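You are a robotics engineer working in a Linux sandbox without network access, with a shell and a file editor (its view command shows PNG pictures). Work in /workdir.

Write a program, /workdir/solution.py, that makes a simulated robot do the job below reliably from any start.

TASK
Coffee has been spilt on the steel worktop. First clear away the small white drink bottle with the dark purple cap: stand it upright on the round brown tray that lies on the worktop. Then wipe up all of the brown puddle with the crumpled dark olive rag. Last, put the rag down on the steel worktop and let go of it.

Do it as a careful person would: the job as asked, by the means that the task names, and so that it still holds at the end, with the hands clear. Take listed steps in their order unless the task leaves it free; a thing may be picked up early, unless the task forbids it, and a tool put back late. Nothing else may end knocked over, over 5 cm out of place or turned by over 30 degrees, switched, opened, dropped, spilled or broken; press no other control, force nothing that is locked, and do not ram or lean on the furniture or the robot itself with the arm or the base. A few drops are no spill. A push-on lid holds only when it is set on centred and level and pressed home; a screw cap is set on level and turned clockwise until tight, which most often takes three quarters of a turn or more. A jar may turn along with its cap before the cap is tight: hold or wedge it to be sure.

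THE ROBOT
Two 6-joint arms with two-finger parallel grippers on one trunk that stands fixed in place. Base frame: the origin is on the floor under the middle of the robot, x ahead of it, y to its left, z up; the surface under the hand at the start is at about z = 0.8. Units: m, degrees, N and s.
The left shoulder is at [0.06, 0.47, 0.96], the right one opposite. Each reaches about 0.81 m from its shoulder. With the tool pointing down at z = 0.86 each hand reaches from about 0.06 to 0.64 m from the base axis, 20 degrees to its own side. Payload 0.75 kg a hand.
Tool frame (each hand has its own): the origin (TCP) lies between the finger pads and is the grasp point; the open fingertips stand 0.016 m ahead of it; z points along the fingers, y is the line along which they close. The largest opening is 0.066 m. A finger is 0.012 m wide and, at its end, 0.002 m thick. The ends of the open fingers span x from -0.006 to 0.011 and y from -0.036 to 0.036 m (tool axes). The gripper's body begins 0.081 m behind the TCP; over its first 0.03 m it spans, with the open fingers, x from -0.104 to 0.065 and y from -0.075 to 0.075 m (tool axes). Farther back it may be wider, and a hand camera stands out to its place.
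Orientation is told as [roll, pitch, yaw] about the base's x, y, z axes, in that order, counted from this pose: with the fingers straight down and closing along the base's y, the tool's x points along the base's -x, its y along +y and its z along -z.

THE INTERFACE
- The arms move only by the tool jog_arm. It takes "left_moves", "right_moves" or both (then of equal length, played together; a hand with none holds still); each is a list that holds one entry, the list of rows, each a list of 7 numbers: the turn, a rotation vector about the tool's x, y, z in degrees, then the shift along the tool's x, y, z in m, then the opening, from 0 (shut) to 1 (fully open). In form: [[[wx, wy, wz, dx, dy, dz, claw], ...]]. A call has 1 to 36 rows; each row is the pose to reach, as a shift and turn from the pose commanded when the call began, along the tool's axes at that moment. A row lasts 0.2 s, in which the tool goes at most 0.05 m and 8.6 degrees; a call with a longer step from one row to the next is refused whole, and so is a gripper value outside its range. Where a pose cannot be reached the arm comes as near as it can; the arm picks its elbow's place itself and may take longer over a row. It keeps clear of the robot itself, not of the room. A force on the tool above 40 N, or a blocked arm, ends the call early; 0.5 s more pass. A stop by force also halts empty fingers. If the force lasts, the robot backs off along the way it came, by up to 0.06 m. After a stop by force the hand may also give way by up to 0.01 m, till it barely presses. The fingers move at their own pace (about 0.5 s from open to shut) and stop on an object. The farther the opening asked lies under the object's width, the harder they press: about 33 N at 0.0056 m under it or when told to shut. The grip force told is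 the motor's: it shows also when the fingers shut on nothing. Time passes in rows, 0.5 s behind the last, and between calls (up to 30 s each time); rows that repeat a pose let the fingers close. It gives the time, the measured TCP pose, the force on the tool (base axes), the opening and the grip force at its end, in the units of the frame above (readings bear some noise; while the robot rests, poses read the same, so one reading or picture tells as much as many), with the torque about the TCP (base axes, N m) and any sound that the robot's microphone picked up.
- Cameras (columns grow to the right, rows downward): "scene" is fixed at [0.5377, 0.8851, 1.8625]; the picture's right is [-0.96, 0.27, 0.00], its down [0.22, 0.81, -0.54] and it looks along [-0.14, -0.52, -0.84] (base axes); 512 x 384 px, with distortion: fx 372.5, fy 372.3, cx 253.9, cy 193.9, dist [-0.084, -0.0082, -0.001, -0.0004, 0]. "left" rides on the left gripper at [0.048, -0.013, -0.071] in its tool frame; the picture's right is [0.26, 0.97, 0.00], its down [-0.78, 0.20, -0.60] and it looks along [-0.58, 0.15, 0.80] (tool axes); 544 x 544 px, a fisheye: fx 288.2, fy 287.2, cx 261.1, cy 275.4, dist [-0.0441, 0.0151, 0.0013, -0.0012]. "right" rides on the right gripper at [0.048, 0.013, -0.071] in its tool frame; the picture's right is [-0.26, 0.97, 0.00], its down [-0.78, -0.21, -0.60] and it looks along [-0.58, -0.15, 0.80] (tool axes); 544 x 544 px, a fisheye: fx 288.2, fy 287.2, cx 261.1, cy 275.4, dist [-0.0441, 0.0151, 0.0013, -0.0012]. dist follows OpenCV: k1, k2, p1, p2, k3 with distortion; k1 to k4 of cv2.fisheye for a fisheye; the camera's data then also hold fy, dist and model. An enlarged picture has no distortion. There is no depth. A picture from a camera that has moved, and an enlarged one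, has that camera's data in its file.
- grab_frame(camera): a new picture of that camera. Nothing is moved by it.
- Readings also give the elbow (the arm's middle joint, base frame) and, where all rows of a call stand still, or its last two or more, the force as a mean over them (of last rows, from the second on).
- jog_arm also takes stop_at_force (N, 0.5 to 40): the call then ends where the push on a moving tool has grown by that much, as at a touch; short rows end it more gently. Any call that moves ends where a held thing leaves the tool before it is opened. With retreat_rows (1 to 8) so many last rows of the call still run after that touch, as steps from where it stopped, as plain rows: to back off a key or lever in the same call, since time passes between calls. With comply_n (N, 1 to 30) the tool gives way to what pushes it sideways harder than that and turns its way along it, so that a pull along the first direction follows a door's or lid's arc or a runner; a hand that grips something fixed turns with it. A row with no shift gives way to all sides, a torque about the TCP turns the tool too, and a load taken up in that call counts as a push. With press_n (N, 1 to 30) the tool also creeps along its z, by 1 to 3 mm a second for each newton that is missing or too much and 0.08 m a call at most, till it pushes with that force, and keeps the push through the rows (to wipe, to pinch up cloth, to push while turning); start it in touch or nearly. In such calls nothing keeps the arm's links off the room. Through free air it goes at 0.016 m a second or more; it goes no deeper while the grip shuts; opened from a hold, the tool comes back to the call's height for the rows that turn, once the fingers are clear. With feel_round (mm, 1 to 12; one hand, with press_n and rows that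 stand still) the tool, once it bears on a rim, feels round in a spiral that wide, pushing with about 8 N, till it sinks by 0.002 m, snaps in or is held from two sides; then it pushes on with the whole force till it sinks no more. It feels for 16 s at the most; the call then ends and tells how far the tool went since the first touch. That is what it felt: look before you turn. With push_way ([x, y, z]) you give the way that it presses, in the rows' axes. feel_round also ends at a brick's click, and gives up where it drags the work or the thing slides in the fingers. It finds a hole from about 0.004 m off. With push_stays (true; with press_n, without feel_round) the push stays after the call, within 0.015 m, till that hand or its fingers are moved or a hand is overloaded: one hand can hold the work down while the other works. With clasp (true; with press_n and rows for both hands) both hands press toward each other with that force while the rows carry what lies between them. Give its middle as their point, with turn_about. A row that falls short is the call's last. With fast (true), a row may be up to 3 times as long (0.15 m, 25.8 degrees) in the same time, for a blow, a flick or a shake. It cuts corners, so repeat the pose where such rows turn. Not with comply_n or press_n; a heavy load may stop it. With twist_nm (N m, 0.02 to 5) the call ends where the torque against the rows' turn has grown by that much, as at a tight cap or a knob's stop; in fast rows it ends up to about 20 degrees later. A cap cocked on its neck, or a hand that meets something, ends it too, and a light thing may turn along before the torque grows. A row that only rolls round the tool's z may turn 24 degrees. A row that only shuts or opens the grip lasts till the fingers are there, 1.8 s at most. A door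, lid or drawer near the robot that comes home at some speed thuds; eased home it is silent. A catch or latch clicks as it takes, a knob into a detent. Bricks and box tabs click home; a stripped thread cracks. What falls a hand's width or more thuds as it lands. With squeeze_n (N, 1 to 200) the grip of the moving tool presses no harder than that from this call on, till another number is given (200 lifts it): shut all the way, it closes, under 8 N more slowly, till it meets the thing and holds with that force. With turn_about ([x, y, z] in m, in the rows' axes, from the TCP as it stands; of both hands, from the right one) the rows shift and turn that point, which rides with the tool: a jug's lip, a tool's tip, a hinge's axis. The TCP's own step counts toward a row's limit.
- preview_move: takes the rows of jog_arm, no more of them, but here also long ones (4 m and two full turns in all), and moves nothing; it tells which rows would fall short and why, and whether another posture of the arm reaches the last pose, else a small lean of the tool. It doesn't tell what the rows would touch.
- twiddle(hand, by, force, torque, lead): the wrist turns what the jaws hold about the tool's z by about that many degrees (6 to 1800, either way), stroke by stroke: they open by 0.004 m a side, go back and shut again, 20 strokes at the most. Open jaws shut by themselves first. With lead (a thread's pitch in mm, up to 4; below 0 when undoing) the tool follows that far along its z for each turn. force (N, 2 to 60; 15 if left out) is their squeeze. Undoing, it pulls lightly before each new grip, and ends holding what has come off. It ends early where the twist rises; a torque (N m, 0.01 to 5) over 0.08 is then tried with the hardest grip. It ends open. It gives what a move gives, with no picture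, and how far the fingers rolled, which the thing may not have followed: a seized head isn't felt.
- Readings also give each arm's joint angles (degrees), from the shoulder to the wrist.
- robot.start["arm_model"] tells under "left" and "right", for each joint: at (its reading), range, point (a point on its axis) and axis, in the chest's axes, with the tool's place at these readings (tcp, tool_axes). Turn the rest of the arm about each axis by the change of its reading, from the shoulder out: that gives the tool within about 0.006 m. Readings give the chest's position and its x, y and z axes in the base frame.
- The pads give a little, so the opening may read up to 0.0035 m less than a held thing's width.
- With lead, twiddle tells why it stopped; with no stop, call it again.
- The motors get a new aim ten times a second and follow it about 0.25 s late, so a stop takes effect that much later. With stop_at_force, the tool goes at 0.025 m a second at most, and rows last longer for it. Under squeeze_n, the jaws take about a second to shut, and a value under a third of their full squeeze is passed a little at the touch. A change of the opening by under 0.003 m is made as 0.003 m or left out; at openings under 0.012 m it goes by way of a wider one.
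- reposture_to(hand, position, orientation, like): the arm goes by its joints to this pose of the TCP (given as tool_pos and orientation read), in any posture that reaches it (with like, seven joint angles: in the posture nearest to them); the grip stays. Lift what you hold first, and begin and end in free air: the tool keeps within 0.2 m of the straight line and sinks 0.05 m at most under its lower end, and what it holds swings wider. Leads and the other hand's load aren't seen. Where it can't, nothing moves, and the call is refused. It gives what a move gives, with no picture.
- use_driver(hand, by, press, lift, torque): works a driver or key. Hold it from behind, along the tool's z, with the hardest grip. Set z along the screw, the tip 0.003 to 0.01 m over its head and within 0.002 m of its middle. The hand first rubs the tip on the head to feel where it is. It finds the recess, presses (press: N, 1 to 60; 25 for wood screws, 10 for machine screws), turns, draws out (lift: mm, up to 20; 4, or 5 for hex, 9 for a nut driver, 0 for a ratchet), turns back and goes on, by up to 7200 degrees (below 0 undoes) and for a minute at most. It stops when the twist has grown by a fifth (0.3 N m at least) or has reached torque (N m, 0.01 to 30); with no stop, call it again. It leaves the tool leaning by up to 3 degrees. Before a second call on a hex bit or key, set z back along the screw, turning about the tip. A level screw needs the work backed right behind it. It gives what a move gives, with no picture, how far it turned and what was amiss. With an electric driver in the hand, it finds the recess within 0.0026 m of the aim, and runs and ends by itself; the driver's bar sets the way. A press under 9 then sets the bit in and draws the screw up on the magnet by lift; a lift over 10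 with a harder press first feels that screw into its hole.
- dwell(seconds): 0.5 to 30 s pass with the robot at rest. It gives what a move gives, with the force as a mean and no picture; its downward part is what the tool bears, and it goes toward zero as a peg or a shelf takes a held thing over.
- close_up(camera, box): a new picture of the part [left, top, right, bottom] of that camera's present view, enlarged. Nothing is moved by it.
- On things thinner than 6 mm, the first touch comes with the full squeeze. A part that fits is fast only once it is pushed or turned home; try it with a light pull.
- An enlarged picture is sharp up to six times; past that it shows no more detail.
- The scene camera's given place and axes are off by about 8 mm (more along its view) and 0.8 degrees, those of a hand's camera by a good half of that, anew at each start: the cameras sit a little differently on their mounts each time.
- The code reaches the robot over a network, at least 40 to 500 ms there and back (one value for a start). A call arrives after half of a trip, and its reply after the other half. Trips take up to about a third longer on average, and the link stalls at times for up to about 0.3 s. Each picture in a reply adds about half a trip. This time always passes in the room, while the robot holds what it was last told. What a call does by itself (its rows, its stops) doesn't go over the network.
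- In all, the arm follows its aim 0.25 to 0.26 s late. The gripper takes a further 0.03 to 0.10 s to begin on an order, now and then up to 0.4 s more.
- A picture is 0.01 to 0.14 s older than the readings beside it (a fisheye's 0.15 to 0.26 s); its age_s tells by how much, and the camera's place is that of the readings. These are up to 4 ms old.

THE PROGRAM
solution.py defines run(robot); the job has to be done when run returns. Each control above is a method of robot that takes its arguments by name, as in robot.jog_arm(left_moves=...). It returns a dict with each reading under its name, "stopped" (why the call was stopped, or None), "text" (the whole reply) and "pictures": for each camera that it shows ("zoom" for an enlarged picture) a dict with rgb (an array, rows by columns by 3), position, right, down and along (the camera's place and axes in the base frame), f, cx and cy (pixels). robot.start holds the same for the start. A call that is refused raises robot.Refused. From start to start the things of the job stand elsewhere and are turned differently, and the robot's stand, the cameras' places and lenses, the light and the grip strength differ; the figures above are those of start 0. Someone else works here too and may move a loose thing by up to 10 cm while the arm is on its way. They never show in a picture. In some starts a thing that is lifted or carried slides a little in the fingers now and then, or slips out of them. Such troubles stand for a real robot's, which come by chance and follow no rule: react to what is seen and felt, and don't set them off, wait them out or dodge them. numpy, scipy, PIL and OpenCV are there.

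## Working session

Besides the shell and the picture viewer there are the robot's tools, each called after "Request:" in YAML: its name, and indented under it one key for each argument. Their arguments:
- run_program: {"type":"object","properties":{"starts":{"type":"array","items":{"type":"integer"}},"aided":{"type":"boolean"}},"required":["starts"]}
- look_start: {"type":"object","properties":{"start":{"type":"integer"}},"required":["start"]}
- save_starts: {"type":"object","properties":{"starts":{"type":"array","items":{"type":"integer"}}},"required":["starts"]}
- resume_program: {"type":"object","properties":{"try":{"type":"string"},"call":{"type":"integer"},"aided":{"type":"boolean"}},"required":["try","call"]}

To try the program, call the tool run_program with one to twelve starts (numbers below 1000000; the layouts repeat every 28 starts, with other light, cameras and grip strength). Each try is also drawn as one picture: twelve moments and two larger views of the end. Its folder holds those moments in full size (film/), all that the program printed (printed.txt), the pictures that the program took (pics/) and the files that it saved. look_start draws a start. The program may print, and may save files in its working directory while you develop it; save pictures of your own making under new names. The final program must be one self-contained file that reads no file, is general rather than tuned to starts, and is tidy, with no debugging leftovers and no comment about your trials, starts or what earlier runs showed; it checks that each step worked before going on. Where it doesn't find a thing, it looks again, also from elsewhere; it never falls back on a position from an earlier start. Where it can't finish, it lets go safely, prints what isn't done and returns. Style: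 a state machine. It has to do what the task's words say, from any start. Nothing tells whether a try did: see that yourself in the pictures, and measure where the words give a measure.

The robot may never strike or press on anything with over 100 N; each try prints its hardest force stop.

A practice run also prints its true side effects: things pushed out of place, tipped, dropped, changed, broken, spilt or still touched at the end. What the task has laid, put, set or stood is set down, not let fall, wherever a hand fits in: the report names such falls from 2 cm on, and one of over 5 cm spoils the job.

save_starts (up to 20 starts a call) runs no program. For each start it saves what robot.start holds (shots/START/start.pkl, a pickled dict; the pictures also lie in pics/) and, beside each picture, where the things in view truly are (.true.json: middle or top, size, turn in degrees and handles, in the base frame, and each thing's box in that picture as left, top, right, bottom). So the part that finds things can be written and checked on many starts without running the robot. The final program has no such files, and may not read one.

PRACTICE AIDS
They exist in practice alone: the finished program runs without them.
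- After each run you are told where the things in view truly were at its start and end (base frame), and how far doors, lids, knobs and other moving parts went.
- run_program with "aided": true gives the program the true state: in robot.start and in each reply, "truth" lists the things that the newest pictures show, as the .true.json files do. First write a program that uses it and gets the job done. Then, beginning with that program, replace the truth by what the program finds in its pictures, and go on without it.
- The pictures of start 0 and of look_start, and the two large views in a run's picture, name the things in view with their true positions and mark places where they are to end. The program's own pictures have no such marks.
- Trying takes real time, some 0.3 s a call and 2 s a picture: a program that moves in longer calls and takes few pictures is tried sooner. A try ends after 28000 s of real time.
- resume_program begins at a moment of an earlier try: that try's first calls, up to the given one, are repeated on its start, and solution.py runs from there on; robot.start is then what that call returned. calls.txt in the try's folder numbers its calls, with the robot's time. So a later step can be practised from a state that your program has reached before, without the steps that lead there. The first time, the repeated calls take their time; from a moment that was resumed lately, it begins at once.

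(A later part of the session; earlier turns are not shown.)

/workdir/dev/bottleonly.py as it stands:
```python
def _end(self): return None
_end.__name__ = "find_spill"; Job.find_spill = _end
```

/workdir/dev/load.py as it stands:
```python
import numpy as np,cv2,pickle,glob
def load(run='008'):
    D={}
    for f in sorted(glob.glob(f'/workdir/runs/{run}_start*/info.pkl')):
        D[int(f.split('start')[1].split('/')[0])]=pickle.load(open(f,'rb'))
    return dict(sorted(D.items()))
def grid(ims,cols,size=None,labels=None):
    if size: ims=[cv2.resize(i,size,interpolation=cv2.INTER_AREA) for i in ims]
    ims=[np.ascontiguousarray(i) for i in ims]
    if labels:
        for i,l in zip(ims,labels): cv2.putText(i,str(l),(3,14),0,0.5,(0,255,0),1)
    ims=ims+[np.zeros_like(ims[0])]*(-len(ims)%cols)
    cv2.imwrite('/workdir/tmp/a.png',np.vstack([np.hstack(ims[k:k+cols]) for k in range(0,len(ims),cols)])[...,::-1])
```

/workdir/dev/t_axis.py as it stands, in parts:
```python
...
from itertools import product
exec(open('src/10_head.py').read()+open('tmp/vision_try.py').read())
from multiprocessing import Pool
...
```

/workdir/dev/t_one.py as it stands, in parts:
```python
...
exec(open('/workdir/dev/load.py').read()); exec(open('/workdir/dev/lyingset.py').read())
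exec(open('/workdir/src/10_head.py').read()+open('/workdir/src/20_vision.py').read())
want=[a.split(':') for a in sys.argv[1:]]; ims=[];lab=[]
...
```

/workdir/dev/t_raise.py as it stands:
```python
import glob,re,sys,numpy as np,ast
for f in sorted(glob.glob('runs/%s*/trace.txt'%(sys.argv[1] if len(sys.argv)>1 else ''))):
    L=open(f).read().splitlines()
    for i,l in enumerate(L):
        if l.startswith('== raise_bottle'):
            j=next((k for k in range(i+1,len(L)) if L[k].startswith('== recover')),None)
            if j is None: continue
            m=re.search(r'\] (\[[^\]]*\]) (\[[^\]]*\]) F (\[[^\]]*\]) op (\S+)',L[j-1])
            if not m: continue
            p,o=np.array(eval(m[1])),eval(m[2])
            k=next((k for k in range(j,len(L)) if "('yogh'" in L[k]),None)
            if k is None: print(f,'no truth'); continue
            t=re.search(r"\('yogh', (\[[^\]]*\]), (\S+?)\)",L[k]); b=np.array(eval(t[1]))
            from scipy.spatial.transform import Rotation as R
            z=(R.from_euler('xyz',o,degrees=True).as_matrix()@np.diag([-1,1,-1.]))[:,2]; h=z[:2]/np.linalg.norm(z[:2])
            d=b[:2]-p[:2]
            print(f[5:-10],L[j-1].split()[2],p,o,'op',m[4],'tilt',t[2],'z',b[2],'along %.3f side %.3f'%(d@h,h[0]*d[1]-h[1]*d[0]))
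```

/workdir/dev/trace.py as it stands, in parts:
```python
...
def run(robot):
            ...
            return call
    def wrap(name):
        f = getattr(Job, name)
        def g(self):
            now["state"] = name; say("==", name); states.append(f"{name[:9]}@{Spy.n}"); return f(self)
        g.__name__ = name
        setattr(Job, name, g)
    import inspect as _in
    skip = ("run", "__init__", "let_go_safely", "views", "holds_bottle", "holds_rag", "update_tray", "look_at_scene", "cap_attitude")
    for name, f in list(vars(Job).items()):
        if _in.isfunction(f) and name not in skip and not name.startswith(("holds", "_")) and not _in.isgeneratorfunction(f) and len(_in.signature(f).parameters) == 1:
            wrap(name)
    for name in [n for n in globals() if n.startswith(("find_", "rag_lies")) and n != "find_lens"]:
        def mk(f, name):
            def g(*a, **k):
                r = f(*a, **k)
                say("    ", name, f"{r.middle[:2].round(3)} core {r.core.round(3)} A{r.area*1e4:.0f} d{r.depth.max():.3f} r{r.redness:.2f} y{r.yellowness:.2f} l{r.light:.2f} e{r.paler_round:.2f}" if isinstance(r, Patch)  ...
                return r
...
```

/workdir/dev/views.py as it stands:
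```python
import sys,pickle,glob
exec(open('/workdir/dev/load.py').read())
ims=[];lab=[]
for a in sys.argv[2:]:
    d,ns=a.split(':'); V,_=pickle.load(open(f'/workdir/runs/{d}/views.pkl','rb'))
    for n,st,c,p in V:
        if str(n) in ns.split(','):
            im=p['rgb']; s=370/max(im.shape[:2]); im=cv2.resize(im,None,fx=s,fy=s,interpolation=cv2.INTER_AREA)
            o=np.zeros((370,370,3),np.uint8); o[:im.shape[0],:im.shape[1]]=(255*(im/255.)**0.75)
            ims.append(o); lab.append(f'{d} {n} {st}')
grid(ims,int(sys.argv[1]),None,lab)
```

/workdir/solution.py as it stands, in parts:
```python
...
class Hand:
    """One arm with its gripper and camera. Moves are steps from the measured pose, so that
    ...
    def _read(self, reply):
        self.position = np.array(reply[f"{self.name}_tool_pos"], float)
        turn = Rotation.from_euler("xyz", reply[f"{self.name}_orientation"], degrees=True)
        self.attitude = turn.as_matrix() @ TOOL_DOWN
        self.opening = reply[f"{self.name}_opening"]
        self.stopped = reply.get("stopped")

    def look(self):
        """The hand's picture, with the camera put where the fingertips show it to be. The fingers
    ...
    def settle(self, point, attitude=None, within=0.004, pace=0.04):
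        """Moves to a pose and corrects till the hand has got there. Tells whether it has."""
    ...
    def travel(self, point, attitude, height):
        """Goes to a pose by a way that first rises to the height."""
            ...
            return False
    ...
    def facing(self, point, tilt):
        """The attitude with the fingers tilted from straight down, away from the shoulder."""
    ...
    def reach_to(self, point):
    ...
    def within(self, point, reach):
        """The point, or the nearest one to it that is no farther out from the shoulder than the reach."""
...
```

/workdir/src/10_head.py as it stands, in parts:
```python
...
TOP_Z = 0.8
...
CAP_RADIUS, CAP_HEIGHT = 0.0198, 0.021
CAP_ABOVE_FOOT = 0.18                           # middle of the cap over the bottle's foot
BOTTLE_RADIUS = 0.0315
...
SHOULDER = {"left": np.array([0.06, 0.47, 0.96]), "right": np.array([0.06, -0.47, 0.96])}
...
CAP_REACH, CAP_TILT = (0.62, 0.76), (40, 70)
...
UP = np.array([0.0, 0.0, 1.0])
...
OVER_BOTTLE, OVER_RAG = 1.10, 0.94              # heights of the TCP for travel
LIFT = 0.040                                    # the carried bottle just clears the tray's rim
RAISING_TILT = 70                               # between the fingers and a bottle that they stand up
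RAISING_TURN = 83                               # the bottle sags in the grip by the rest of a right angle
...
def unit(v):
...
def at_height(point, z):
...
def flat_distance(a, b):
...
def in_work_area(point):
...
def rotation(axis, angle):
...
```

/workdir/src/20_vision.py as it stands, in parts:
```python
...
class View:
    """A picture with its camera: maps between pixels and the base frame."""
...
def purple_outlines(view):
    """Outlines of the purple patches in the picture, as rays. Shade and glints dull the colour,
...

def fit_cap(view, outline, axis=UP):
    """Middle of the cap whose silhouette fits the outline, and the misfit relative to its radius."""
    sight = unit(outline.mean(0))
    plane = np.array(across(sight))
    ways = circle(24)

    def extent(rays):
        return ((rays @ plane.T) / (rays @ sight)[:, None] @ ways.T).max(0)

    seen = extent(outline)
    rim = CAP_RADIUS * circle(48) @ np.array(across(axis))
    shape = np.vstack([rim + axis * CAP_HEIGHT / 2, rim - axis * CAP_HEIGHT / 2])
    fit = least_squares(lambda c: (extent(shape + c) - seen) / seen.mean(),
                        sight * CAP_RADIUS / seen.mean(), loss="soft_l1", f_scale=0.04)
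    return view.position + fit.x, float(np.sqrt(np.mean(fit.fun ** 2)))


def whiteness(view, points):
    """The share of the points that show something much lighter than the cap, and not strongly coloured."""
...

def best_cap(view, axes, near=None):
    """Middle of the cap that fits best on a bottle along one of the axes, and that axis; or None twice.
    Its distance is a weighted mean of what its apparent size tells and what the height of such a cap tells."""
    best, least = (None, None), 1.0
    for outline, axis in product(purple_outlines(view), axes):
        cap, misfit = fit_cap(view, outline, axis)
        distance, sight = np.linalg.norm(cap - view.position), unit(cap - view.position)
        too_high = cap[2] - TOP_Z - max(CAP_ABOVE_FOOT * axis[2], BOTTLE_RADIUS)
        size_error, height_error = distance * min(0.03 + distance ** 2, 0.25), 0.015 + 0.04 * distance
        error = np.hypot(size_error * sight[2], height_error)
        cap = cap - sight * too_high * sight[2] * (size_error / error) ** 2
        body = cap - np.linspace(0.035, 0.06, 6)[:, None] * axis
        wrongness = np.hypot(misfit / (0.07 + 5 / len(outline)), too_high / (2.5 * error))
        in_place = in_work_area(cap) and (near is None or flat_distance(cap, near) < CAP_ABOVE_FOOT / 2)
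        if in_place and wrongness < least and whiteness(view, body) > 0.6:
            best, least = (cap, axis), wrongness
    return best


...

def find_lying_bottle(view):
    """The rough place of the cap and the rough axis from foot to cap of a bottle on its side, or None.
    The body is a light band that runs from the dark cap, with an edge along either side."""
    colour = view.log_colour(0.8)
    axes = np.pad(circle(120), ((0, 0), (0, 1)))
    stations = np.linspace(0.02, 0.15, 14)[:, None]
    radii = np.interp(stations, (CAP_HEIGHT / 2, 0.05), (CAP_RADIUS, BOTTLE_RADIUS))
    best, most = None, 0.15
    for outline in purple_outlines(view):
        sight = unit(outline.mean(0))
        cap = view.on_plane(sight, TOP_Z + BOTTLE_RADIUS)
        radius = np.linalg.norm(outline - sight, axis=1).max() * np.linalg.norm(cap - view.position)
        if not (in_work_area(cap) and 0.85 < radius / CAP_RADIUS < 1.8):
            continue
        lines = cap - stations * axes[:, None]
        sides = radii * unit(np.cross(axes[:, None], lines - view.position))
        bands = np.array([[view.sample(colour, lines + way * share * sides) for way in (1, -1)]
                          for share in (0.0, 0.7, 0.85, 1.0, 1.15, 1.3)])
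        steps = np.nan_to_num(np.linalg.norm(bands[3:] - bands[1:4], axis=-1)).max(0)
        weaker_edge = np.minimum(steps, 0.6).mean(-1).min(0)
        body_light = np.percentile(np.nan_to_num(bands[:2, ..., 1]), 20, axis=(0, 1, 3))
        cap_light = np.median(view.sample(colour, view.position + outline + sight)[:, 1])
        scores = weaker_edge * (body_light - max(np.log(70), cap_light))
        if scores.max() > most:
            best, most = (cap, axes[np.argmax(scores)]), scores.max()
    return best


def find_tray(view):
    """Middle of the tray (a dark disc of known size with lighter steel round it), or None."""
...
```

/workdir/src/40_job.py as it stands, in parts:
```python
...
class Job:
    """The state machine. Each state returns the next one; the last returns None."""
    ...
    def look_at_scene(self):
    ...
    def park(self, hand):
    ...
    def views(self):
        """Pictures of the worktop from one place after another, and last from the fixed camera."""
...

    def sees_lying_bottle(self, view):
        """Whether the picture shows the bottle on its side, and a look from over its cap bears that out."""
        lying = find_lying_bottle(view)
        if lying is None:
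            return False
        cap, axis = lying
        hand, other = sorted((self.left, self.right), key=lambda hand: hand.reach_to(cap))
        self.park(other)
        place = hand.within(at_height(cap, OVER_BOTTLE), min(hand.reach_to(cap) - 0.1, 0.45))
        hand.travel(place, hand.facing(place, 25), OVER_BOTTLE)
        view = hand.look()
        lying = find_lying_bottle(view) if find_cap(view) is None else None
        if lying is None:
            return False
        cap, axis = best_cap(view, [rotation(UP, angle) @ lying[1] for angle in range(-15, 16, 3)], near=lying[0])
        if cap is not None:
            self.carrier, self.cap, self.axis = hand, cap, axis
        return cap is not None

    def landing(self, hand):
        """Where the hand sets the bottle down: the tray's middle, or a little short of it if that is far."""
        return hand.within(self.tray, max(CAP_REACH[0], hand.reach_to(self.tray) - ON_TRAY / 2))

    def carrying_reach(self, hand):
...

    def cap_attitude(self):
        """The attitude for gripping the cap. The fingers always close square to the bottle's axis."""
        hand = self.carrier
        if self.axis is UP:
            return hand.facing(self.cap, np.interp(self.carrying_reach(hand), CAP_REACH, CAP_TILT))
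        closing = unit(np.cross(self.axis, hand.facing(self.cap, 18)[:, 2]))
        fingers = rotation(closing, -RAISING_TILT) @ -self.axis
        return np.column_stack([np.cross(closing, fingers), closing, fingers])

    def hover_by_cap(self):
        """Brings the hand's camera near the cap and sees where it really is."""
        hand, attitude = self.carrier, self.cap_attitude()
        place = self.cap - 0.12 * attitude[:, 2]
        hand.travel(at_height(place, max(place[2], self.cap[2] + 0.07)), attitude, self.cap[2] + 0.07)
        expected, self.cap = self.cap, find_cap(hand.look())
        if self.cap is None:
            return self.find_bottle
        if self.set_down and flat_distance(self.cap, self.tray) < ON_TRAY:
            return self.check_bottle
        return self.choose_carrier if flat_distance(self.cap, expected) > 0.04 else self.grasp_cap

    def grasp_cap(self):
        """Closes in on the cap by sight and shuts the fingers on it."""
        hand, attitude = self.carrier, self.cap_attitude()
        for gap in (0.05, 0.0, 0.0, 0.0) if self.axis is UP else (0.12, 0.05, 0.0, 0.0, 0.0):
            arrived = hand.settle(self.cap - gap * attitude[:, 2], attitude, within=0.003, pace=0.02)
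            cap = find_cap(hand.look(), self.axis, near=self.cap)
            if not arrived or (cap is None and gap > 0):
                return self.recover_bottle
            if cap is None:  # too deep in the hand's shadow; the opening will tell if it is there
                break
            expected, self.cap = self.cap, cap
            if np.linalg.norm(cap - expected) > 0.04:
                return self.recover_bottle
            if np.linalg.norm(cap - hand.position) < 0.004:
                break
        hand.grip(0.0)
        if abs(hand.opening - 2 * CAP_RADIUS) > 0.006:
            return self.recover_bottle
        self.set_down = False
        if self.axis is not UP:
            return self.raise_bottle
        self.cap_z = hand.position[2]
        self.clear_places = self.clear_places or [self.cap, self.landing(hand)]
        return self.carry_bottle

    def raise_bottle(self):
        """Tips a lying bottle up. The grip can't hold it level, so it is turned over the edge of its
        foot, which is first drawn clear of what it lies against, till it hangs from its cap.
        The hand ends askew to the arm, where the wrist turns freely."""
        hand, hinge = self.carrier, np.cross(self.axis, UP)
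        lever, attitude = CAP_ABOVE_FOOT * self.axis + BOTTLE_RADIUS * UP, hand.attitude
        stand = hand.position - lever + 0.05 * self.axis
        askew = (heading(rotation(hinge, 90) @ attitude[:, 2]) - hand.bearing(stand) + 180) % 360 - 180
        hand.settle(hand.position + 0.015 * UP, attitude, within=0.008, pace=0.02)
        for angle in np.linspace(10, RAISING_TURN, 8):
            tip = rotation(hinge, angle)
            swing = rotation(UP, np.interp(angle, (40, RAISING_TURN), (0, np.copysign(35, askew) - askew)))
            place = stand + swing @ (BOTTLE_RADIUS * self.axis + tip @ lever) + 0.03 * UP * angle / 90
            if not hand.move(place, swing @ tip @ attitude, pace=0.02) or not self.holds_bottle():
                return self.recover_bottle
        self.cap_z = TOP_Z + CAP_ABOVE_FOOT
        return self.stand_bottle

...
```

```bash
cd /workdir; python3 dev/t_raise.py 035; cut -c1-150 runs/035_start79/trace.txt | sed -n '/^  35 /,/^  60 /p' | grep -v " t[0-9]"; echo ....;  cut -c1-170 runs/035_start82/trace.txt | sed -n '/^  26 /,/^  37 /p'; python3 dev/views.py 3 035_start79:$(grep -m3 -A0 "grab_frame" <(sed -n '/^  35 /,$p' runs/035_start79/trace.txt) | awk '{printf "%s%s",s,$1; s=","}') 035_start82:29,33,36
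```

```text
035_start80 r [ 0.4195 -0.2115  0.9393] [15.4, -11.4, -71.8] op 0.0 tilt 90 z 0.831 along -0.019 side 0.051
035_start80 r [ 0.4167 -0.0576  0.9848] [7.5, -65.5, 9.6] op 0.0362 tilt 0 z 0.893 along -0.023 side 0.005
035_start85 r [ 0.4618 -0.0356  0.9903] [9.8, -66.3, 5.0] op 0.0352 tilt 0 z 0.893 along 0.033 side -0.000
  37 grab_frame {'camera': 'left'} [('yogh', [0.483, -0.091, 0.831], 90), ('serv', [0.48, 0.13, 0.812], 0), ('wipi', [0.53, -0.178, 0.814], None)]
     find_cap None
     find_lying_bottle [[0.556, -0.062, 0.832], [0.777, 0.629, 0.0]]
  40 grab_frame {'camera': 'right'} [('yogh', [0.483, -0.091, 0.831], 90), ('serv', [0.48, 0.13, 0.812], 0), ('wipi', [0.53, -0.178, 0.814], None)]
     find_cap None
     find_lying_bottle [[0.55, -0.062, 0.832], [0.866, 0.5, 0.0]]
  42 grab_frame {'camera': 'right'} [('yogh', [0.483, -0.091, 0.831], 90), ('serv', [0.48, 0.13, 0.812], 0), ('wipi', [0.53, -0.178, 0.814], None)]
     find_cap None
     find_lying_bottle [[0.548, -0.063, 0.832], [0.866, 0.5, 0.0]]
  44 grab_frame {'camera': 'right'} [('yogh', [0.483, -0.091, 0.831], 90), ('serv', [0.48, 0.13, 0.812], 0), ('wipi', [0.53, -0.178, 0.814], None)]
     find_cap None
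     find_lying_bottle [[0.55, -0.06, 0.832], [0.866, 0.5, 0.0]]
  47 grab_frame {'camera': 'left'} [('yogh', [0.483, -0.091, 0.831], 90), ('serv', [0.48, 0.13, 0.812], 0), ('wipi', [0.53, -0.178, 0.814], None)]
     find_cap None
     find_lying_bottle [[0.572, -0.083, 0.832], [0.743, 0.669, 0.0]]
  50 grab_frame {'camera': 'right'} [('yogh', [0.483, -0.091, 0.831], 90), ('serv', [0.48, 0.13, 0.812], 0), ('wipi', [0.53, -0.178, 0.814], None)]
     find_cap None
     find_lying_bottle [[0.549, -0.061, 0.832], [0.866, 0.5, 0.0]]
  53 grab_frame {'camera': 'left'} [('yogh', [0.483, -0.091, 0.831], 90), ('serv', [0.48, 0.13, 0.812], 0), ('wipi', [0.53, -0.178, 0.814], None)]
     find_cap None
     find_lying_bottle [[0.551, -0.057, 0.832], [0.809, 0.588, 0.0]]
  56 grab_frame {'camera': 'right'} [('yogh', [0.483, -0.091, 0.831], 90), ('serv', [0.48, 0.13, 0.812], 0), ('wipi', [0.53, -0.178, 0.814], None)]
     find_cap None
     find_lying_bottle [[0.55, -0.061, 0.832], [0.866, 0.5, 0.0]]
  57 grab_frame {'camera': 'scene'} [('yogh', [0.483, -0.091, 0.831], 90), ('serv', [0.48, 0.13, 0.812], 0), ('wipi', [0.53, -0.178, 0.814], None)]
     find_cap [ 0.6176 -0.1641  0.9664]
== locate_tray
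  58 grab_frame {'camera': 'scene'} [('yogh', [0.483, -0.091, 0.831], 90), ('serv', [0.48, 0.13, 0.812], 0), ('wipi', [0.53, -0.178, 0.814], None)]
     find_tray [0.475 0.145 0.805]
== choose_carrier
== hover_by_cap
  60 grab_frame {'camera': 'right'} [('yogh', [0.483, -0.091, 0.831], 90), ('serv', [0.48, 0.13, 0.812], 0), ('wipi', [0.53, -0.178, 0.814], None)]
....
  26 grab_frame {'camera': 'left'} [('yogh', [0.447, -0.001, 0.831], 90), ('serv', [0.48, 0.23, 0.812], 0), ('wipi', [0.528, -0.075, 0.813], None)]
     find_cap None
     find_lying_bottle [[0.564, -0.033, 0.832], [0.951, -0.309, 0.0]]
  27 t44.3 l n14 d[ 0.255  0.175 -0.121] [0.2637, 0.4716, 1.0982] [-1.9, -0.6, -0.2] F [-7.5, -2.1, -9.5] op 0.0659  
  28 t47.4 r n13 d[-0.127  0.294 -0.   ] [0.3956, -0.1781, 1.1012] [-0.6, -24.8, 40.8] F [-9.4, -9.8, -7.7] op 0.0659  
  29 grab_frame {'camera': 'right'} [('yogh', [0.447, -0.001, 0.831], 90), ('serv', [0.48, 0.23, 0.812], 0), ('wipi', [0.528, -0.075, 0.813], None)]
     find_cap None
     find_lying_bottle [[0.547, -0.026, 0.832], [0.966, -0.259, 0.0]]
== grasp_cap
  30 t51.9 r n28 d[-0.12  -0.031  0.239] [0.5158, -0.0998, 0.9896] [16.2, 2.7, 2.6] F [-10.3, -6.3, -1.2] op 0.0659  
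  31 t52.8 r n11 d[-0.064  0.015  0.058] [0.5166, -0.1001, 0.9879] [16.2, 2.9, 2.3] F [-10.3, -6.3, -0.9] op 0.0659  
  32 t53.8 r n11 d[-0.063  0.016  0.057] [0.5171, -0.0999, 0.9752] [15.9, 4.2, 1.7] F [10.1, 6.9, 3.0] op 0.0659  
  33 t54.8 r n10 d[-0.062  0.021  0.043] [0.5168, -0.0996, 0.9833] [16.5, 4.0, 1.2] F [-11.9, -5.8, -1.9] op 0.0659  
  34 t55.8 r n10 d[-0.063  0.018  0.051] [0.5178, -0.0991, 0.9806] [16.5, 4.3, 0.5] F [-4.4, -2.6, 2.0] op 0.0659  
  35 t56.8 r n10 d[-0.061  0.019  0.049] [0.5183, -0.0995, 0.98] [16.8, 4.7, 0.2] F [-4.2, -1.6, 2.0] op 0.0659  
  36 grab_frame {'camera': 'right'} [('yogh', [0.447, -0.001, 0.831], 90), ('serv', [0.48, 0.23, 0.812], 0), ('wipi', [0.528, -0.075, 0.813], None)]
     find_cap [ 0.5379 -0.0218  0.8203]
== recover_bottle
  37 t58.7 r n6 d[0. 0. 0.] [0.5184, -0.0996, 0.98] [16.9, 4.7, 0.2] F [-3.0, -1.3, 3.3] op 0.0659  
```

View /workdir/tmp/a.png

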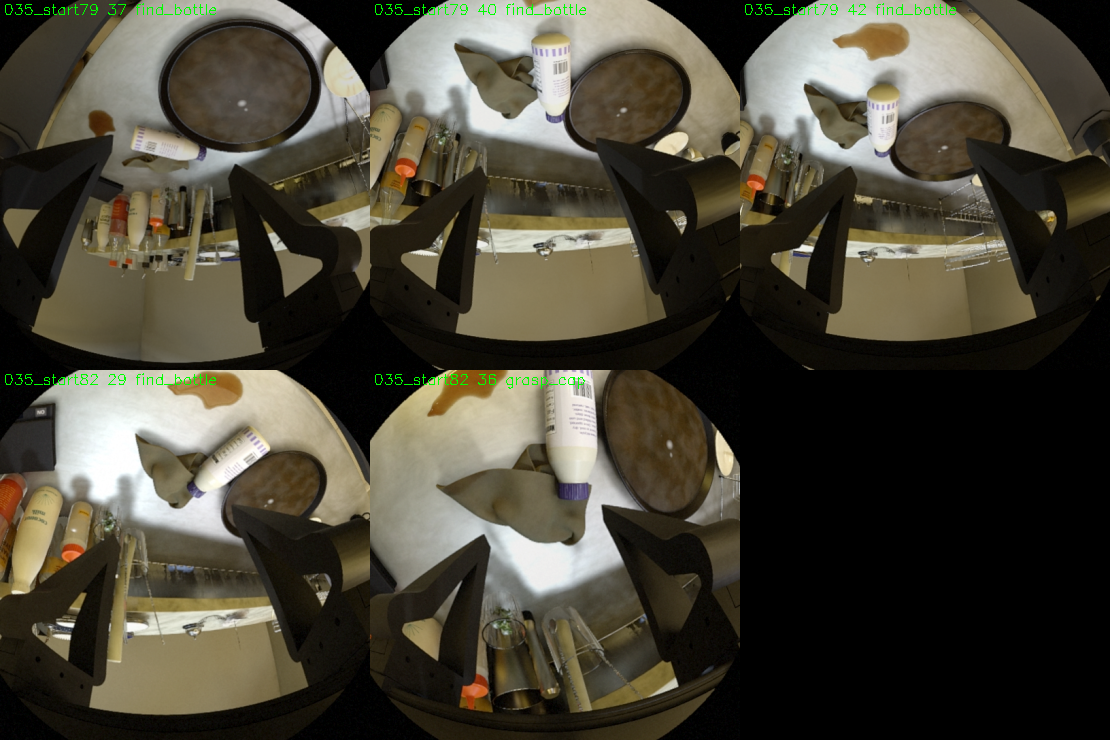

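```bash
cd /workdir; cp -r src tmp/src_v2a; python3 - <<'E'
p='src/20_vision.py'; s=open(p).read()
old=s[s.index('def best_cap(view'):s.index('def find_lying_bottle(view)')]
new='''def find_cap_and_axis(view, rough_axis, near=None):
    """Middle of the cap of a bottle that stands or lies about along the axis, and the axis that fits best;
    or None twice. The distance is a weighted mean of what the apparent size and such a cap's height tell."""
    axes = [UP] if rough_axis is UP else [rotation(UP, angle) @ rough_axis for angle in range(-15, 16, 3)]
    best, least = (None, None), 1.0
    for outline, axis in product(purple_outlines(view), axes):
        cap, misfit = fit_cap(view, outline, axis)
        distance, sight = np.linalg.norm(cap - view.position), unit(cap - view.position)
        too_high = cap[2] - TOP_Z - max(CAP_ABOVE_FOOT * axis[2], BOTTLE_RADIUS)
        size_error, height_error = distance * min(0.03 + distance ** 2, 0.25), 0.015 + 0.04 * distance
        error = np.hypot(size_error * sight[2], height_error)
        cap = cap - sight * too_high * sight[2] * (size_error / error) ** 2
        body = cap - np.linspace(0.035, 0.06, 6)[:, None] * axis
        wrongness = np.hypot(misfit / (0.07 + 5 / len(outline)), too_high / (2.5 * error))
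        in_place = in_work_area(cap) and (near is None or flat_distance(cap, near) < CAP_ABOVE_FOOT / 2)
        if in_place and wrongness < least and whiteness(view, body) > 0.6:
            best, least = (cap, axis), wrongness
    return best


def find_cap(view):
    """Middle of the standing bottle's cap, or None."""
    return find_cap_and_axis(view, UP)[0]


'''
s=s.replace(old,new).replace("def fit_cap(view, outline, axis=UP):","def fit_cap(view, outline, axis):")
open(p,'w').write(s)

p='src/40_job.py'; s=open(p).read()
old=s[s.index('    def sees_lying_bottle(self, view):'):s.index('    def landing(self, hand):')]
new='''    def sees_lying_bottle(self, view):
        """Whether the picture shows the bottle on its side, and a look from nearer bears that out."""
        lying = find_lying_bottle(view)
        if lying is None:
            return False
        cap = lying[0]
        hand, other = sorted((self.left, self.right), key=lambda hand: hand.reach_to(cap))
        self.park(other)
        place = hand.within(at_height(cap, OVER_BOTTLE), min(hand.reach_to(cap) - 0.1, 0.45))
        hand.travel(place, hand.facing(place, 25), OVER_BOTTLE)
        view = hand.look()
        lying = find_lying_bottle(view) if find_cap(view) is None else None
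        if lying is not None:
            self.carrier, (self.cap, self.axis) = hand, lying
        return lying is not None

'''
s=s.replace(old,new)
old=s[s.index('    def cap_attitude(self):'):s.index('    def hover_by_cap(self):')]
new='''    def stretch(self):
        """From 0 to 1: how far out the cap of a lying bottle is, if it points away from the shoulder."""
        hand = self.carrier
        outward = self.axis @ unit(at_height(self.cap - hand.shoulder, 0))
        return np.interp(outward, (0, 0.7), (0, 1)) * np.interp(hand.reach_to(self.cap), (0.45, 0.70), (0, 1))

    def cap_attitude(self):
        """The attitude for gripping the cap. The fingers always close square to the bottle's axis."""
        hand = self.carrier
        if self.axis is UP:
            return hand.facing(self.cap, np.interp(self.carrying_reach(hand), CAP_REACH, CAP_TILT))
        closing = unit(np.cross(self.axis, hand.facing(self.cap, 18)[:, 2]))
        fingers = rotation(closing, -np.interp(self.stretch(), (0, 1), RAISING_TILT)) @ -self.axis
        return np.column_stack([np.cross(closing, fingers), closing, fingers])

'''
s=s.replace(old,new)
old=s[s.index('        hand, attitude = self.carrier, self.cap_attitude()\n        for gap in'):s.index('            if np.linalg.norm(cap - expected) > 0.04:')]
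new='''        hand, attitude = self.carrier, self.cap_attitude()
        for gap in (0.05, 0.0, 0.0, 0.0) if self.axis is UP else (0.12, 0.05, 0.0, 0.0, 0.0):
            arrived = hand.settle(self.cap - gap * attitude[:, 2], attitude, within=0.003, pace=0.02)
            cap, axis = find_cap_and_axis(hand.look(), self.axis, near=self.cap)
            if not arrived or (cap is None and gap > 0):
                return self.recover_bottle
            if cap is None:  # too deep in the hand's shadow; the opening will tell if it is there
                break
            expected, self.cap = self.cap, cap
            if gap > 0.1:
                self.axis = axis
                attitude = self.cap_attitude()
'''
s=s.replace(old,new)
s=s.replace("stand = hand.position - lever + 0.05 * self.axis","stand = hand.position - lever + np.interp(self.stretch(), (0, 0.4), (0.05, 0)) * self.axis")
open(p,'w').write(s)
p='src/10_head.py'; s=open(p).read()
s=s.replace("RAISING_TILT = 70                               # between the fingers and a bottle that they stand up",
            "RAISING_TILT = (70, 130)                        # between the fingers and a lying bottle, near and far out")
open(p,'w').write(s)
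E
cat > dev/nostart.py <<'E'
def _init(self, robot, name):
    self.robot, self.name, self.shoulder, self.claw = robot, name, SHOULDER[name], 1.0
    self._read(robot.start)
    self._brightest = View(robot.grab_frame(camera=name)["pictures"][name], name)
    self._stated_lens = self.lens = (self._brightest.position - self.position) @ self.attitude
    self._first_attitude = self.attitude
Hand.__init__ = _init
_jinit = Job.__init__
def _jinit1(self, robot):
    _jinit(self, robot)
    tray = find_tray(self.look_at_scene())
    self.clear_places = [tray + [-0.075, -0.23, 0], tray]
Job.__init__ = _jinit1
E
sed -i 's/skip = ("run",/skip = ("stretch", "run",/; s/np.round(r, 3).tolist() if isinstance(r, tuple)/[x if x is None else np.round(x, 3).tolist() for x in r] if isinstance(r, tuple)/' dev/trace.py
cat src/*.py dev/nostart.py dev/bottleonly.py dev/trace.py > solution.py; python3 -m py_compile solution.py
```

```text
(no output)
```

Request:
resume_program:
  try: "035_start79"
  call: 34
  aided: true

```text
start 79: the program ran to its end; ended at 307 s after 123 calls; force stops 0; side effects: yoghurt drink tipped; rag was laid on the spill, not wiped over it; picture: runs/036_start79/film.png
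truly, at the start (base frame, m): yoghurt drink bottle middle [0.395, -0.094, 0.893], turned 92.0 degrees; serving tray middle [0.48, 0.13, 0.812], turned -90.0 degrees; wiping rag middle [0.528, -0.175, 0.814], its own corners [[0.463, -0.123, 0.802], [0.552, -0.093, 0.802], [0.533, -0.085, 0.804], [0.459, -0.285, 0.811]], 31% lying open; steel worktop top [0.5, 0.15, 0.8], turned -90.0 degrees; bottle cap middle [0.395, -0.094, 0.98], turned 93.0 degrees; scale power key middle [0.44, -0.462, 0.823], slid to -0.0 (shut 0.0, open 0.002); saucer middle [0.52, 0.389, 0.81], turned -90.0 degrees; mint sprig middle [0.673, -0.283, 0.837], turned -90.0 degrees; ribbed glass middle [0.673, -0.283, 0.836], turned -90.0 degrees; bottle cap middle [0.686, -0.353, 0.949], turned -110.0 degrees; bar spoon middle [0.736, -0.225, 0.959], turned 132.0 degrees; steel muddler middle [0.719, -0.254, 0.883], turned -90.0 degrees
truly, at the end (base frame, m): yoghurt drink bottle middle [0.483, -0.091, 0.831], turned 119.0 degrees; serving tray middle [0.48, 0.13, 0.812], turned -90.0 degrees; wiping rag middle [0.53, -0.178, 0.814], its own corners [[0.465, -0.125, 0.802], [0.557, -0.096, 0.802], [0.538, -0.089, 0.802], [0.458, -0.285, 0.811]], 31% lying open; steel worktop top [0.5, 0.15, 0.8], turned -90.0 degrees; scale power key middle [0.44, -0.462, 0.823], slid to -0.0 (shut 0.0, open 0.002); coffee cup middle [0.311, 0.663, 0.834], turned -178.0 degrees; scale tare key middle [0.459, -0.597, 0.823], slid to -0.0 (shut 0.0, open 0.002); bottle cap middle [0.628, -0.54, 1.106], turned 20.0 degrees; coffee cup middle [0.508, 0.528, 0.834], turned -117.0 degrees; bar scale middle [0.506, -0.522, 0.815], turned -82.0 degrees; saucer middle [0.52, 0.389, 0.81], turned -90.0 degrees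; bottle cap middle [0.664, -0.446, 1.034], turned -98.0 degrees; blood orange syrup bottle middle [0.628, -0.54, 0.957], turned 20.0 degrees; coffee cup middle [0.495, 0.698, 0.834], turned -156.0 degrees; coconut milk bottle middle [0.664, -0.446, 0.919], turned -98.0 degrees; dish rack middle [0.696, 0.585, 0.966], turned -90.0 degrees
truly, parts that move: scale power key slides from 0 (shut) to 2 (open) mm: -0 at the start, -0 to -0 on the way, -0 at the end; scale tare key slides from 0 (shut) to 2 (open) mm: -0 at the start, -0 to -0 on the way, -0 at the end
Stopped: no success at the step 'find_bottle'. Not done: stand the bottle on the tray, wipe up the puddle, put the rag down.
find_bott@3 grasp_cap@9 recover_b@16 find_bott@19 grasp_cap@26 recover_b@32 find_bott@35 grasp_cap@42 recover_b@48 find_bott@51 grasp_cap@58 recover_b@65 find_bott@68 grasp_cap@75 recover_b@77 find_bott@80 grasp_cap@87 recover_b@89 find_bott@92 grasp_cap@99 recover_b@106 find_bott@109 grasp_cap@116 recover_b@118 t 307.2
```

Request:
resume_program:
  try: "035_start82"
  call: 23
  aided: true

```text
start 82: the program ran to its end; ended at 264 s after 121 calls; force stops 0; side effects: yoghurt drink tipped; yoghurt drink was dropped, not set down; picture: runs/037_start82/film.png
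truly, at the start (base frame, m): yoghurt drink bottle middle [0.398, 0.003, 0.893], turned 91.0 degrees; serving tray middle [0.48, 0.23, 0.812], turned -90.0 degrees; wiping rag middle [0.528, -0.075, 0.814], its own corners [[0.463, -0.023, 0.802], [0.552, 0.007, 0.802], [0.533, 0.014, 0.804], [0.459, -0.185, 0.811]], 31% lying open; steel worktop top [0.5, 0.25, 0.8], turned -90.0 degrees; bottle cap middle [0.398, 0.003, 0.98], turned 91.0 degrees; saucer middle [0.521, 0.489, 0.81], turned -90.0 degrees; scale power key middle [0.44, -0.363, 0.823], slid to -0.0 (shut 0.0, open 0.002); bottle cap middle [0.686, -0.253, 0.949], turned -110.0 degrees; mint sprig middle [0.673, -0.183, 0.837], turned -90.0 degrees; ribbed glass middle [0.673, -0.183, 0.836], turned -90.0 degrees; bar spoon middle [0.736, -0.125, 0.959], turned 132.0 degrees; steel muddler middle [0.719, -0.154, 0.883], turned -90.0 degrees; bottle cap middle [0.664, -0.346, 1.034], turned -98.0 degrees; squeeze bottle middle [0.686, -0.253, 0.869], turned -110.0 degrees; bar scale middle [0.506, -0.422, 0.815], turned -82.0 degrees; coffee cup middle [0.508, 0.628, 0.834], turned -117.0 degrees
truly, at the end (base frame, m): yoghurt drink bottle middle [0.447, -0.001, 0.831], turned 75.0 degrees; serving tray middle [0.48, 0.23, 0.812], turned -90.0 degrees; wiping rag middle [0.528, -0.075, 0.813], its own corners [[0.462, -0.023, 0.802], [0.556, 0.008, 0.802], [0.537, 0.017, 0.805], [0.458, -0.184, 0.812]], 31% lying open; steel worktop top [0.5, 0.25, 0.8], turned -90.0 degrees; scale tare key middle [0.459, -0.497, 0.823], slid to -0.0 (shut 0.0, open 0.002); scale power key middle [0.44, -0.363, 0.823], slid to -0.0 (shut 0.0, open 0.002); bottle cap middle [0.628, -0.44, 1.106], turned 20.0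 degrees; bar scale middle [0.506, -0.422, 0.815], turned -82.0 degrees; saucer middle [0.521, 0.489, 0.81], turned -90.0 degrees; blood orange syrup bottle middle [0.628, -0.44, 0.957], turned 20.0 degrees; coffee cup middle [0.508, 0.628, 0.834], turned -117.0 degrees; coffee cup middle [0.311, 0.763, 0.834], turned -178.0 degrees; bottle cap middle [0.648, -0.618, 1.034], turned -145.0 degrees; bottle cap middle [0.664, -0.346, 1.034], turned -98.0 degrees; bottle cap middle [0.72, -0.462, 1.081], turned -140.0 degrees
truly, parts that move: scale power key slides from 0 (shut) to 2 (open) mm: -0 at the start, -0 to -0 on the way, -0 at the end; scale tare key slides from 0 (shut) to 2 (open) mm: -0 at the start, -0 to -0 on the way, -0 at the end
Stopped: no success at the step 'find_bottle'. Not done: stand the bottle on the tray, wipe up the puddle, put the rag down.
find_bott@3 grasp_cap@9 recover_b@11 find_bott@14 grasp_cap@21 recover_b@28 find_bott@31 grasp_cap@38 recover_b@44 find_bott@47 grasp_cap@54 recover_b@60 find_bott@63 grasp_cap@70 recover_b@72 find_bott@75 grasp_cap@82 recover_b@87 find_bott@90 grasp_cap@97 recover_b@104 find_bott@107 grasp_cap@114 recover_b@116 t 263.6
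```

```bash
cd /workdir; for r in 036_start79 037_start82; do cut -c1-160 runs/$r/trace.txt | sed -n '/^  9 /,/^  28 /p' | grep -v "^     find_cap None\|n[0-9]* d\[0. 0. 0.\]"| cut -c1-140; echo; done; python3 - <<'E'
import pickle
for r in ('036_start79','037_start82'):
    V,_=pickle.load(open(f'/workdir/runs/{r}/views.pkl','rb')); print([n for n,s,c,p in V if s=='grasp_cap'])
E
```

```text
  9 grab_frame {'camera': 'right'} [('yogh', [0.483, -0.091, 0.831], 90), ('serv', [0.48, 0.13, 0.812], 0), ('wipi', [0.53, -0.178, 0.814], 
     find_cap_and_axis [None, None]
     find_lying_bottle [[0.55, -0.062, 0.832], [0.866, 0.5, 0.0]]
== grasp_cap
  10 t71.4 r n18 d[-0.064  0.008  0.204] [0.5118, -0.0895, 0.9412] [3.4, -24.8, 29.1] F [-15.3, -14.4, -1.4] op 0.066  
  11 t72.7 r n2 d[ 0.004 -0.001 -0.001] [0.512, -0.0908, 0.9355] [3.6, -24.9, 28.2] F [10.6, 8.0, 4.9] op 0.066  
  12 t73.9 r n2 d[ 0.001  0.001 -0.006] [0.5091, -0.0918, 0.931] [3.4, -24.3, 28.6] F [15.5, 12.2, 0.0] op 0.066  
  13 t75.2 r n2 d[-0.003  0.    -0.009] [0.5073, -0.0927, 0.934] [3.0, -24.5, 28.8] F [18.2, 15.2, -0.7] op 0.066  
  14 t76.4 r n2 d[-0.004 -0.    -0.005] [0.5064, -0.0921, 0.9368] [3.6, -24.5, 28.5] F [11.4, 11.5, -3.0] op 0.066  
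  15 t77.7 r n2 d[-0.003 -0.001 -0.002] [0.5074, -0.0936, 0.9382] [3.6, -24.4, 28.5] F [-2.8, -0.1, -9.6] op 0.066  
  16 grab_frame {'camera': 'right'} [('yogh', [0.483, -0.091, 0.831], 90), ('serv', [0.48, 0.13, 0.812], 0), ('wipi', [0.53, -0.178, 0.814],
     find_cap_and_axis [None, None]
== recover_bottle
  19 t83.3 r n5 d[ 0.  -0.  -0.1] [0.4767, -0.1201, 1.0319] [3.4, -25.3, 28.4] F [2.9, 2.9, -7.8] op 0.066  
== find_bottle
  20 t84.9 r n4 d[-0.029  0.004 -0.061] [0.4741, -0.123, 1.1087] [3.6, -26.2, 28.2] F [-8.4, -7.1, -11.7] op 0.066  
  21 t89.2 r n17 d[ 0.312 -0.2   -0.157] [0.272, -0.4708, 1.101] [1.6, -0.8, 0.2] F [12.0, 1.1, 6.8] op 0.066  
  22 t92.8 l n14 d[-0.012 -0.331  0.01 ] [0.2794, 0.1449, 1.0936] [0.3, -23.7, -56.2] F [-6.9, 12.1, -8.4] op 0.0654  
  23 grab_frame {'camera': 'left'} [('yogh', [0.483, -0.091, 0.831], 90), ('serv', [0.48, 0.13, 0.812], 0), ('wipi', [0.53, -0.178, 0.814], 
     find_cap_and_axis [None, None]
     find_lying_bottle [[0.557, -0.061, 0.832], [0.777, 0.629, 0.0]]
  24 t97.1 l n14 d[ 0.25   0.174 -0.116] [0.2707, 0.4648, 1.0971] [-1.1, 0.0, -0.5] F [-5.7, 0.4, -9.9] op 0.0654  
  25 t100.6 r n13 d[-0.137  0.286  0.011] [0.4016, -0.1889, 1.0984] [-0.5, -24.2, 39.4] F [-10.6, -10.0, -6.7] op 0.066  
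  26 grab_frame {'camera': 'right'} [('yogh', [0.483, -0.091, 0.831], 90), ('serv', [0.48, 0.13, 0.812], 0), ('wipi', [0.53, -0.178, 0.814],
     find_cap_and_axis [None, None]
     find_lying_bottle [[0.55, -0.062, 0.832], [0.866, 0.5, 0.0]]
== grasp_cap
  27 t105.6 r n18 d[-0.067  0.008  0.203] [0.5123, -0.0886, 0.9407] [3.3, -24.9, 28.9] F [-15.4, -14.3, -2.2] op 0.066  
  28 t106.9 r n2 d[ 0.005 -0.002 -0.002] [0.5098, -0.091, 0.9317] [3.2, -24.4, 28.6] F [12.5, 10.4, 3.4] op 0.066  

  9 grab_frame {'camera': 'right'} [('yogh', [0.447, -0.001, 0.831], 90), ('serv', [0.48, 0.23, 0.812], 0), ('wipi', [0.528, -0.075, 0.813],
     find_cap_and_axis [None, None]
     find_lying_bottle [[0.547, -0.026, 0.832], [0.966, -0.259, 0.0]]
== grasp_cap
  10 t53.5 r n23 d[-0.083  0.035  0.215] [0.5042, -0.0441, 0.9407] [15.9, -18.2, -19.8] F [-13.7, -16.3, -0.7] op 0.0659  
  11 grab_frame {'camera': 'right'} [('yogh', [0.447, -0.001, 0.831], 90), ('serv', [0.48, 0.23, 0.812], 0), ('wipi', [0.528, -0.075, 0.813]
     find_cap_and_axis [None, None]
== recover_bottle
  14 t57.9 r n5 d[-0.   0.  -0.1] [0.4691, -0.0593, 1.0065] [13.7, -17.4, -19.3] F [1.6, -1.2, -8.5] op 0.0659  
== find_bottle
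  15 t59.2 r n5 d[-0.028  0.021 -0.087] [0.4648, -0.0616, 1.1193] [16.2, -18.1, -20.0] F [-3.7, -6.8, -1.8] op 0.0659  
  16 t63.4 r n18 d[ 0.047 -0.434 -0.121] [0.2728, -0.471, 1.0965] [0.8, 0.1, 0.1] F [9.3, 0.3, 4.7] op 0.0659  
  17 t66.8 l n14 d[-0.016 -0.331  0.01 ] [0.2811, 0.1454, 1.0963] [0.3, -24.3, -55.9] F [-6.2, 11.1, -8.2] op 0.0659  
  18 grab_frame {'camera': 'left'} [('yogh', [0.447, -0.001, 0.831], 90), ('serv', [0.48, 0.23, 0.812], 0), ('wipi', [0.528, -0.075, 0.813],
     find_cap_and_axis [None, None]
     find_lying_bottle [[0.565, -0.033, 0.832], [0.951, -0.309, 0.0]]
  19 t70.4 l n14 d[ 0.249  0.173 -0.116] [0.2725, 0.4654, 1.0987] [-1.0, -0.3, -0.6] F [-6.8, -1.2, -8.4] op 0.0659  
  20 t73.8 r n14 d[-0.128  0.295  0.   ] [0.3953, -0.1792, 1.0992] [-0.9, -24.4, 40.9] F [-9.8, -9.7, -6.8] op 0.0659  
  21 grab_frame {'camera': 'right'} [('yogh', [0.447, -0.001, 0.831], 90), ('serv', [0.48, 0.23, 0.812], 0), ('wipi', [0.528, -0.075, 0.813]
     find_cap_and_axis [None, None]
     find_lying_bottle [[0.546, -0.027, 0.832], [0.966, -0.259, 0.0]]
== grasp_cap
  22 t79.2 r n23 d[-0.087  0.034  0.213] [0.504, -0.0432, 0.9411] [16.1, -18.0, -19.5] F [-17.1, -19.2, -4.0] op 0.0659  
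  23 t80.2 r n2 d[ 0.001 -0.003 -0.001] [0.5014, -0.0442, 0.9373] [15.8, -17.3, -19.8] F [9.0, 9.9, 6.0] op 0.0659  
  24 t81.2 r n2 d[-0.002 -0.001 -0.004] [0.5023, -0.0473, 0.9337] [15.2, -17.8, -20.2] F [13.7, 14.2, 3.6] op 0.0659  
  25 t82.2 r n2 d[-0.002  0.003 -0.007] [0.5007, -0.0461, 0.9303] [15.4, -17.4, -19.9] F [18.8, 20.5, 2.4] op 0.0659  
  26 t83.1 r n2 d[-0.004  0.003 -0.01 ] [0.5002, -0.0471, 0.9363] [15.5, -17.4, -19.9] F [-1.3, 0.6, -8.8] op 0.0659  
  27 t84.1 r n2 d[-0.003  0.002 -0.004] [0.5019, -0.0459, 0.9436] [16.2, -17.9, -19.8] F [11.7, 13.8, -1.8] op 0.0659  
  28 grab_frame {'camera': 'right'} [('yogh', [0.447, -0.001, 0.831], 90), ('serv', [0.48, 0.23, 0.812], 0), ('wipi', [0.528, -0.075, 0.813]

[16, 32, 48, 65, 77, 89, 106, 118]
[11, 28, 44, 60, 72, 87, 104, 116]
```

```bash
cd /workdir; python3 dev/views.py 2 036_start79:16 037_start82:11
```

```text
(no output)
```

View /workdir/tmp/a.png

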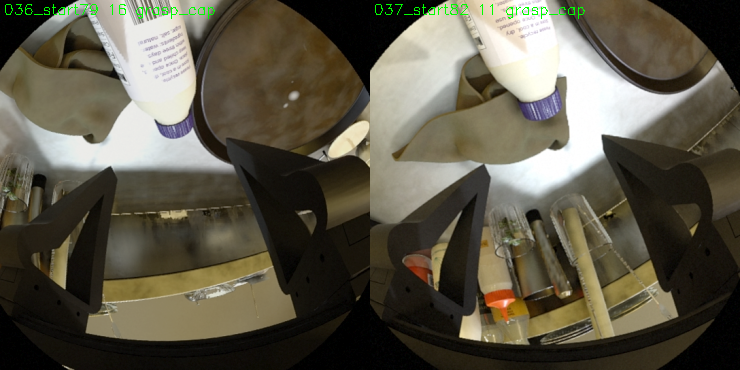

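```bash
cd /workdir; cp src/20_vision.py tmp/vision_before.py; python3 - <<'E'
p='src/20_vision.py'; s=open(p).read()
s=s.replace('''    shape = np.vstack([rim + axis * CAP_HEIGHT / 2, rim - axis * CAP_HEIGHT / 2])
''','''    front = rim[rim @ sight < 0.002]    # seen from the foot's side, the bottle hides the rest
    shape = np.vstack([(rim if axis @ sight < 0 else front) + axis * CAP_HEIGHT / 2, front - axis * CAP_HEIGHT / 2])
''')
open(p,'w').write(s)
E
cat > dev/t_front.py <<'E'
import pickle,glob,re,numpy as np
from multiprocessing import Pool
A={};B={}
exec(open('src/10_head.py').read()+open('tmp/vision_before.py').read(),A); exec(open('src/10_head.py').read()+open('src/20_vision.py').read(),B)
def job(d):
    V,_=pickle.load(open(d+'/views.pkl','rb')); out=[]
    for n,st,c,p in V:
        if c in('left','right') and st in('find_bottle','hover_by_cap','grasp_cap','check_bottle'):
            a,b=A['find_cap'](A['View'](p,c)),B['find_cap'](B['View'](p,c))
            out.append((d,n,st,a,b))
    return out
with Pool(8) as P: R=sum(P.map(job,sorted(glob.glob('runs/03[235]*'))),[])
print(len(R),[(r[0][5:],r[1],r[2],r[3] is None,r[4] is None) for r in R if (r[3] is None)!=(r[4] is None)])
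D=np.array([r[4]-r[3] for r in R if r[3] is not None and r[4] is not None]); n=np.linalg.norm(D,axis=1)
print(len(D),np.percentile(n,[50,90,99,100]).round(4),D[np.argmax(n)])
for d,ns,ax in(('036_start79',(16,32,48),[.866,.5,0]),('037_start82',(11,28,44),[.966,-.259,0])):
    V,_=pickle.load(open(f'runs/{d}/views.pkl','rb'))
    for n,st,c,p in V:
        if n in ns: print(d,n,B['find_cap_and_axis'](B['View'](p,c),np.array(ax)))
E
time python3 dev/t_front.py
```

```text
441 []
271 [0. 0. 0. 0.] [0. 0. 0.]
036_start79 16 (array([ 0.56964901, -0.05630904,  0.81488626]), array([0.8386452 , 0.54463771, 0.        ]))
036_start79 32 (array([ 0.56888246, -0.05677656,  0.81590634]), array([0.8386452 , 0.54463771, 0.        ]))
036_start79 48 (array([ 0.56912783, -0.05646469,  0.81506339]), array([0.8386452 , 0.54463771, 0.        ]))
037_start82 11 (array([ 0.5393247 , -0.02594266,  0.82238336]), array([ 0.97823114, -0.20808852,  0.        ]))
037_start82 28 (array([ 0.5407065 , -0.02470292,  0.82311959]), array([ 0.98778102, -0.15660668,  0.        ]))
037_start82 44 (array([ 0.5392144 , -0.02585284,  0.82248845]), array([ 0.97823114, -0.20808852,  0.        ]))
real	0m44.697s
user	1m16.273s
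sys	0m3.305s
```

```bash
cd /workdir; cat src/*.py dev/nostart.py dev/bottleonly.py dev/trace.py > solution.py; python3 -m py_compile solution.py
```

```text
(no output)
```

Request:
resume_program:
  try: "035_start79"
  call: 34
  aided: true

```text
start 79: the program ran to its end; ended at 357 s after 147 calls; force stops 0; side effects: yoghurt drink tipped; rag was laid on the spill, not wiped over it; picture: runs/038_start79/film.png
truly, at the start (base frame, m): yoghurt drink bottle middle [0.395, -0.094, 0.893], turned 92.0 degrees; serving tray middle [0.48, 0.13, 0.812], turned -90.0 degrees; wiping rag middle [0.528, -0.175, 0.814], its own corners [[0.463, -0.123, 0.802], [0.552, -0.093, 0.802], [0.533, -0.085, 0.804], [0.459, -0.285, 0.811]], 31% lying open; steel worktop top [0.5, 0.15, 0.8], turned -90.0 degrees; bottle cap middle [0.395, -0.094, 0.98], turned 93.0 degrees; scale power key middle [0.44, -0.462, 0.823], slid to -0.0 (shut 0.0, open 0.002); saucer middle [0.52, 0.389, 0.81], turned -90.0 degrees; mint sprig middle [0.673, -0.283, 0.837], turned -90.0 degrees; ribbed glass middle [0.673, -0.283, 0.836], turned -90.0 degrees; bottle cap middle [0.686, -0.353, 0.949], turned -110.0 degrees; bar spoon middle [0.736, -0.225, 0.959], turned 132.0 degrees; steel muddler middle [0.719, -0.254, 0.883], turned -90.0 degrees
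truly, at the end (base frame, m): yoghurt drink bottle middle [0.483, -0.091, 0.831], turned 119.0 degrees; serving tray middle [0.48, 0.13, 0.812], turned -90.0 degrees; wiping rag middle [0.53, -0.178, 0.814], its own corners [[0.465, -0.125, 0.802], [0.557, -0.096, 0.802], [0.538, -0.089, 0.802], [0.458, -0.285, 0.811]], 31% lying open; steel worktop top [0.5, 0.15, 0.8], turned -90.0 degrees; scale power key middle [0.44, -0.462, 0.823], slid to -0.0 (shut 0.0, open 0.002); coffee cup middle [0.311, 0.663, 0.834], turned -178.0 degrees; scale tare key middle [0.459, -0.597, 0.823], slid to -0.0 (shut 0.0, open 0.002); bottle cap middle [0.628, -0.54, 1.106], turned 20.0 degrees; coffee cup middle [0.508, 0.528, 0.834], turned -117.0 degrees; bar scale middle [0.506, -0.522, 0.815], turned -82.0 degrees; saucer middle [0.52, 0.389, 0.81], turned -90.0 degrees; bottle cap middle [0.664, -0.446, 1.034], turned -98.0 degrees; blood orange syrup bottle middle [0.628, -0.54, 0.957], turned 20.0 degrees; coffee cup middle [0.495, 0.698, 0.834], turned -156.0 degrees; coconut milk bottle middle [0.664, -0.446, 0.919], turned -98.0 degrees; dish rack middle [0.696, 0.585, 0.966], turned -90.0 degrees
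truly, parts that move: scale power key slides from 0 (shut) to 2 (open) mm: -0 at the start, -0 to -0 on the way, -0 at the end; scale tare key slides from 0 (shut) to 2 (open) mm: -0 at the start, -0 to -0 on the way, -0 at the end
Stopped: no success at the step 'find_bottle'. Not done: stand the bottle on the tray, wipe up the puddle, put the rag down.
find_bott@3 grasp_cap@9 recover_b@18 find_bott@21 grasp_cap@28 recover_b@39 find_bott@42 grasp_cap@49 recover_b@53 find_bott@56 grasp_cap@63 recover_b@67 find_bott@70 grasp_cap@77 recover_b@88 find_bott@91 grasp_cap@98 recover_b@103 find_bott@106 grasp_cap@113 recover_b@122 find_bott@125 grasp_cap@132 recover_b@142 t 356.4
```

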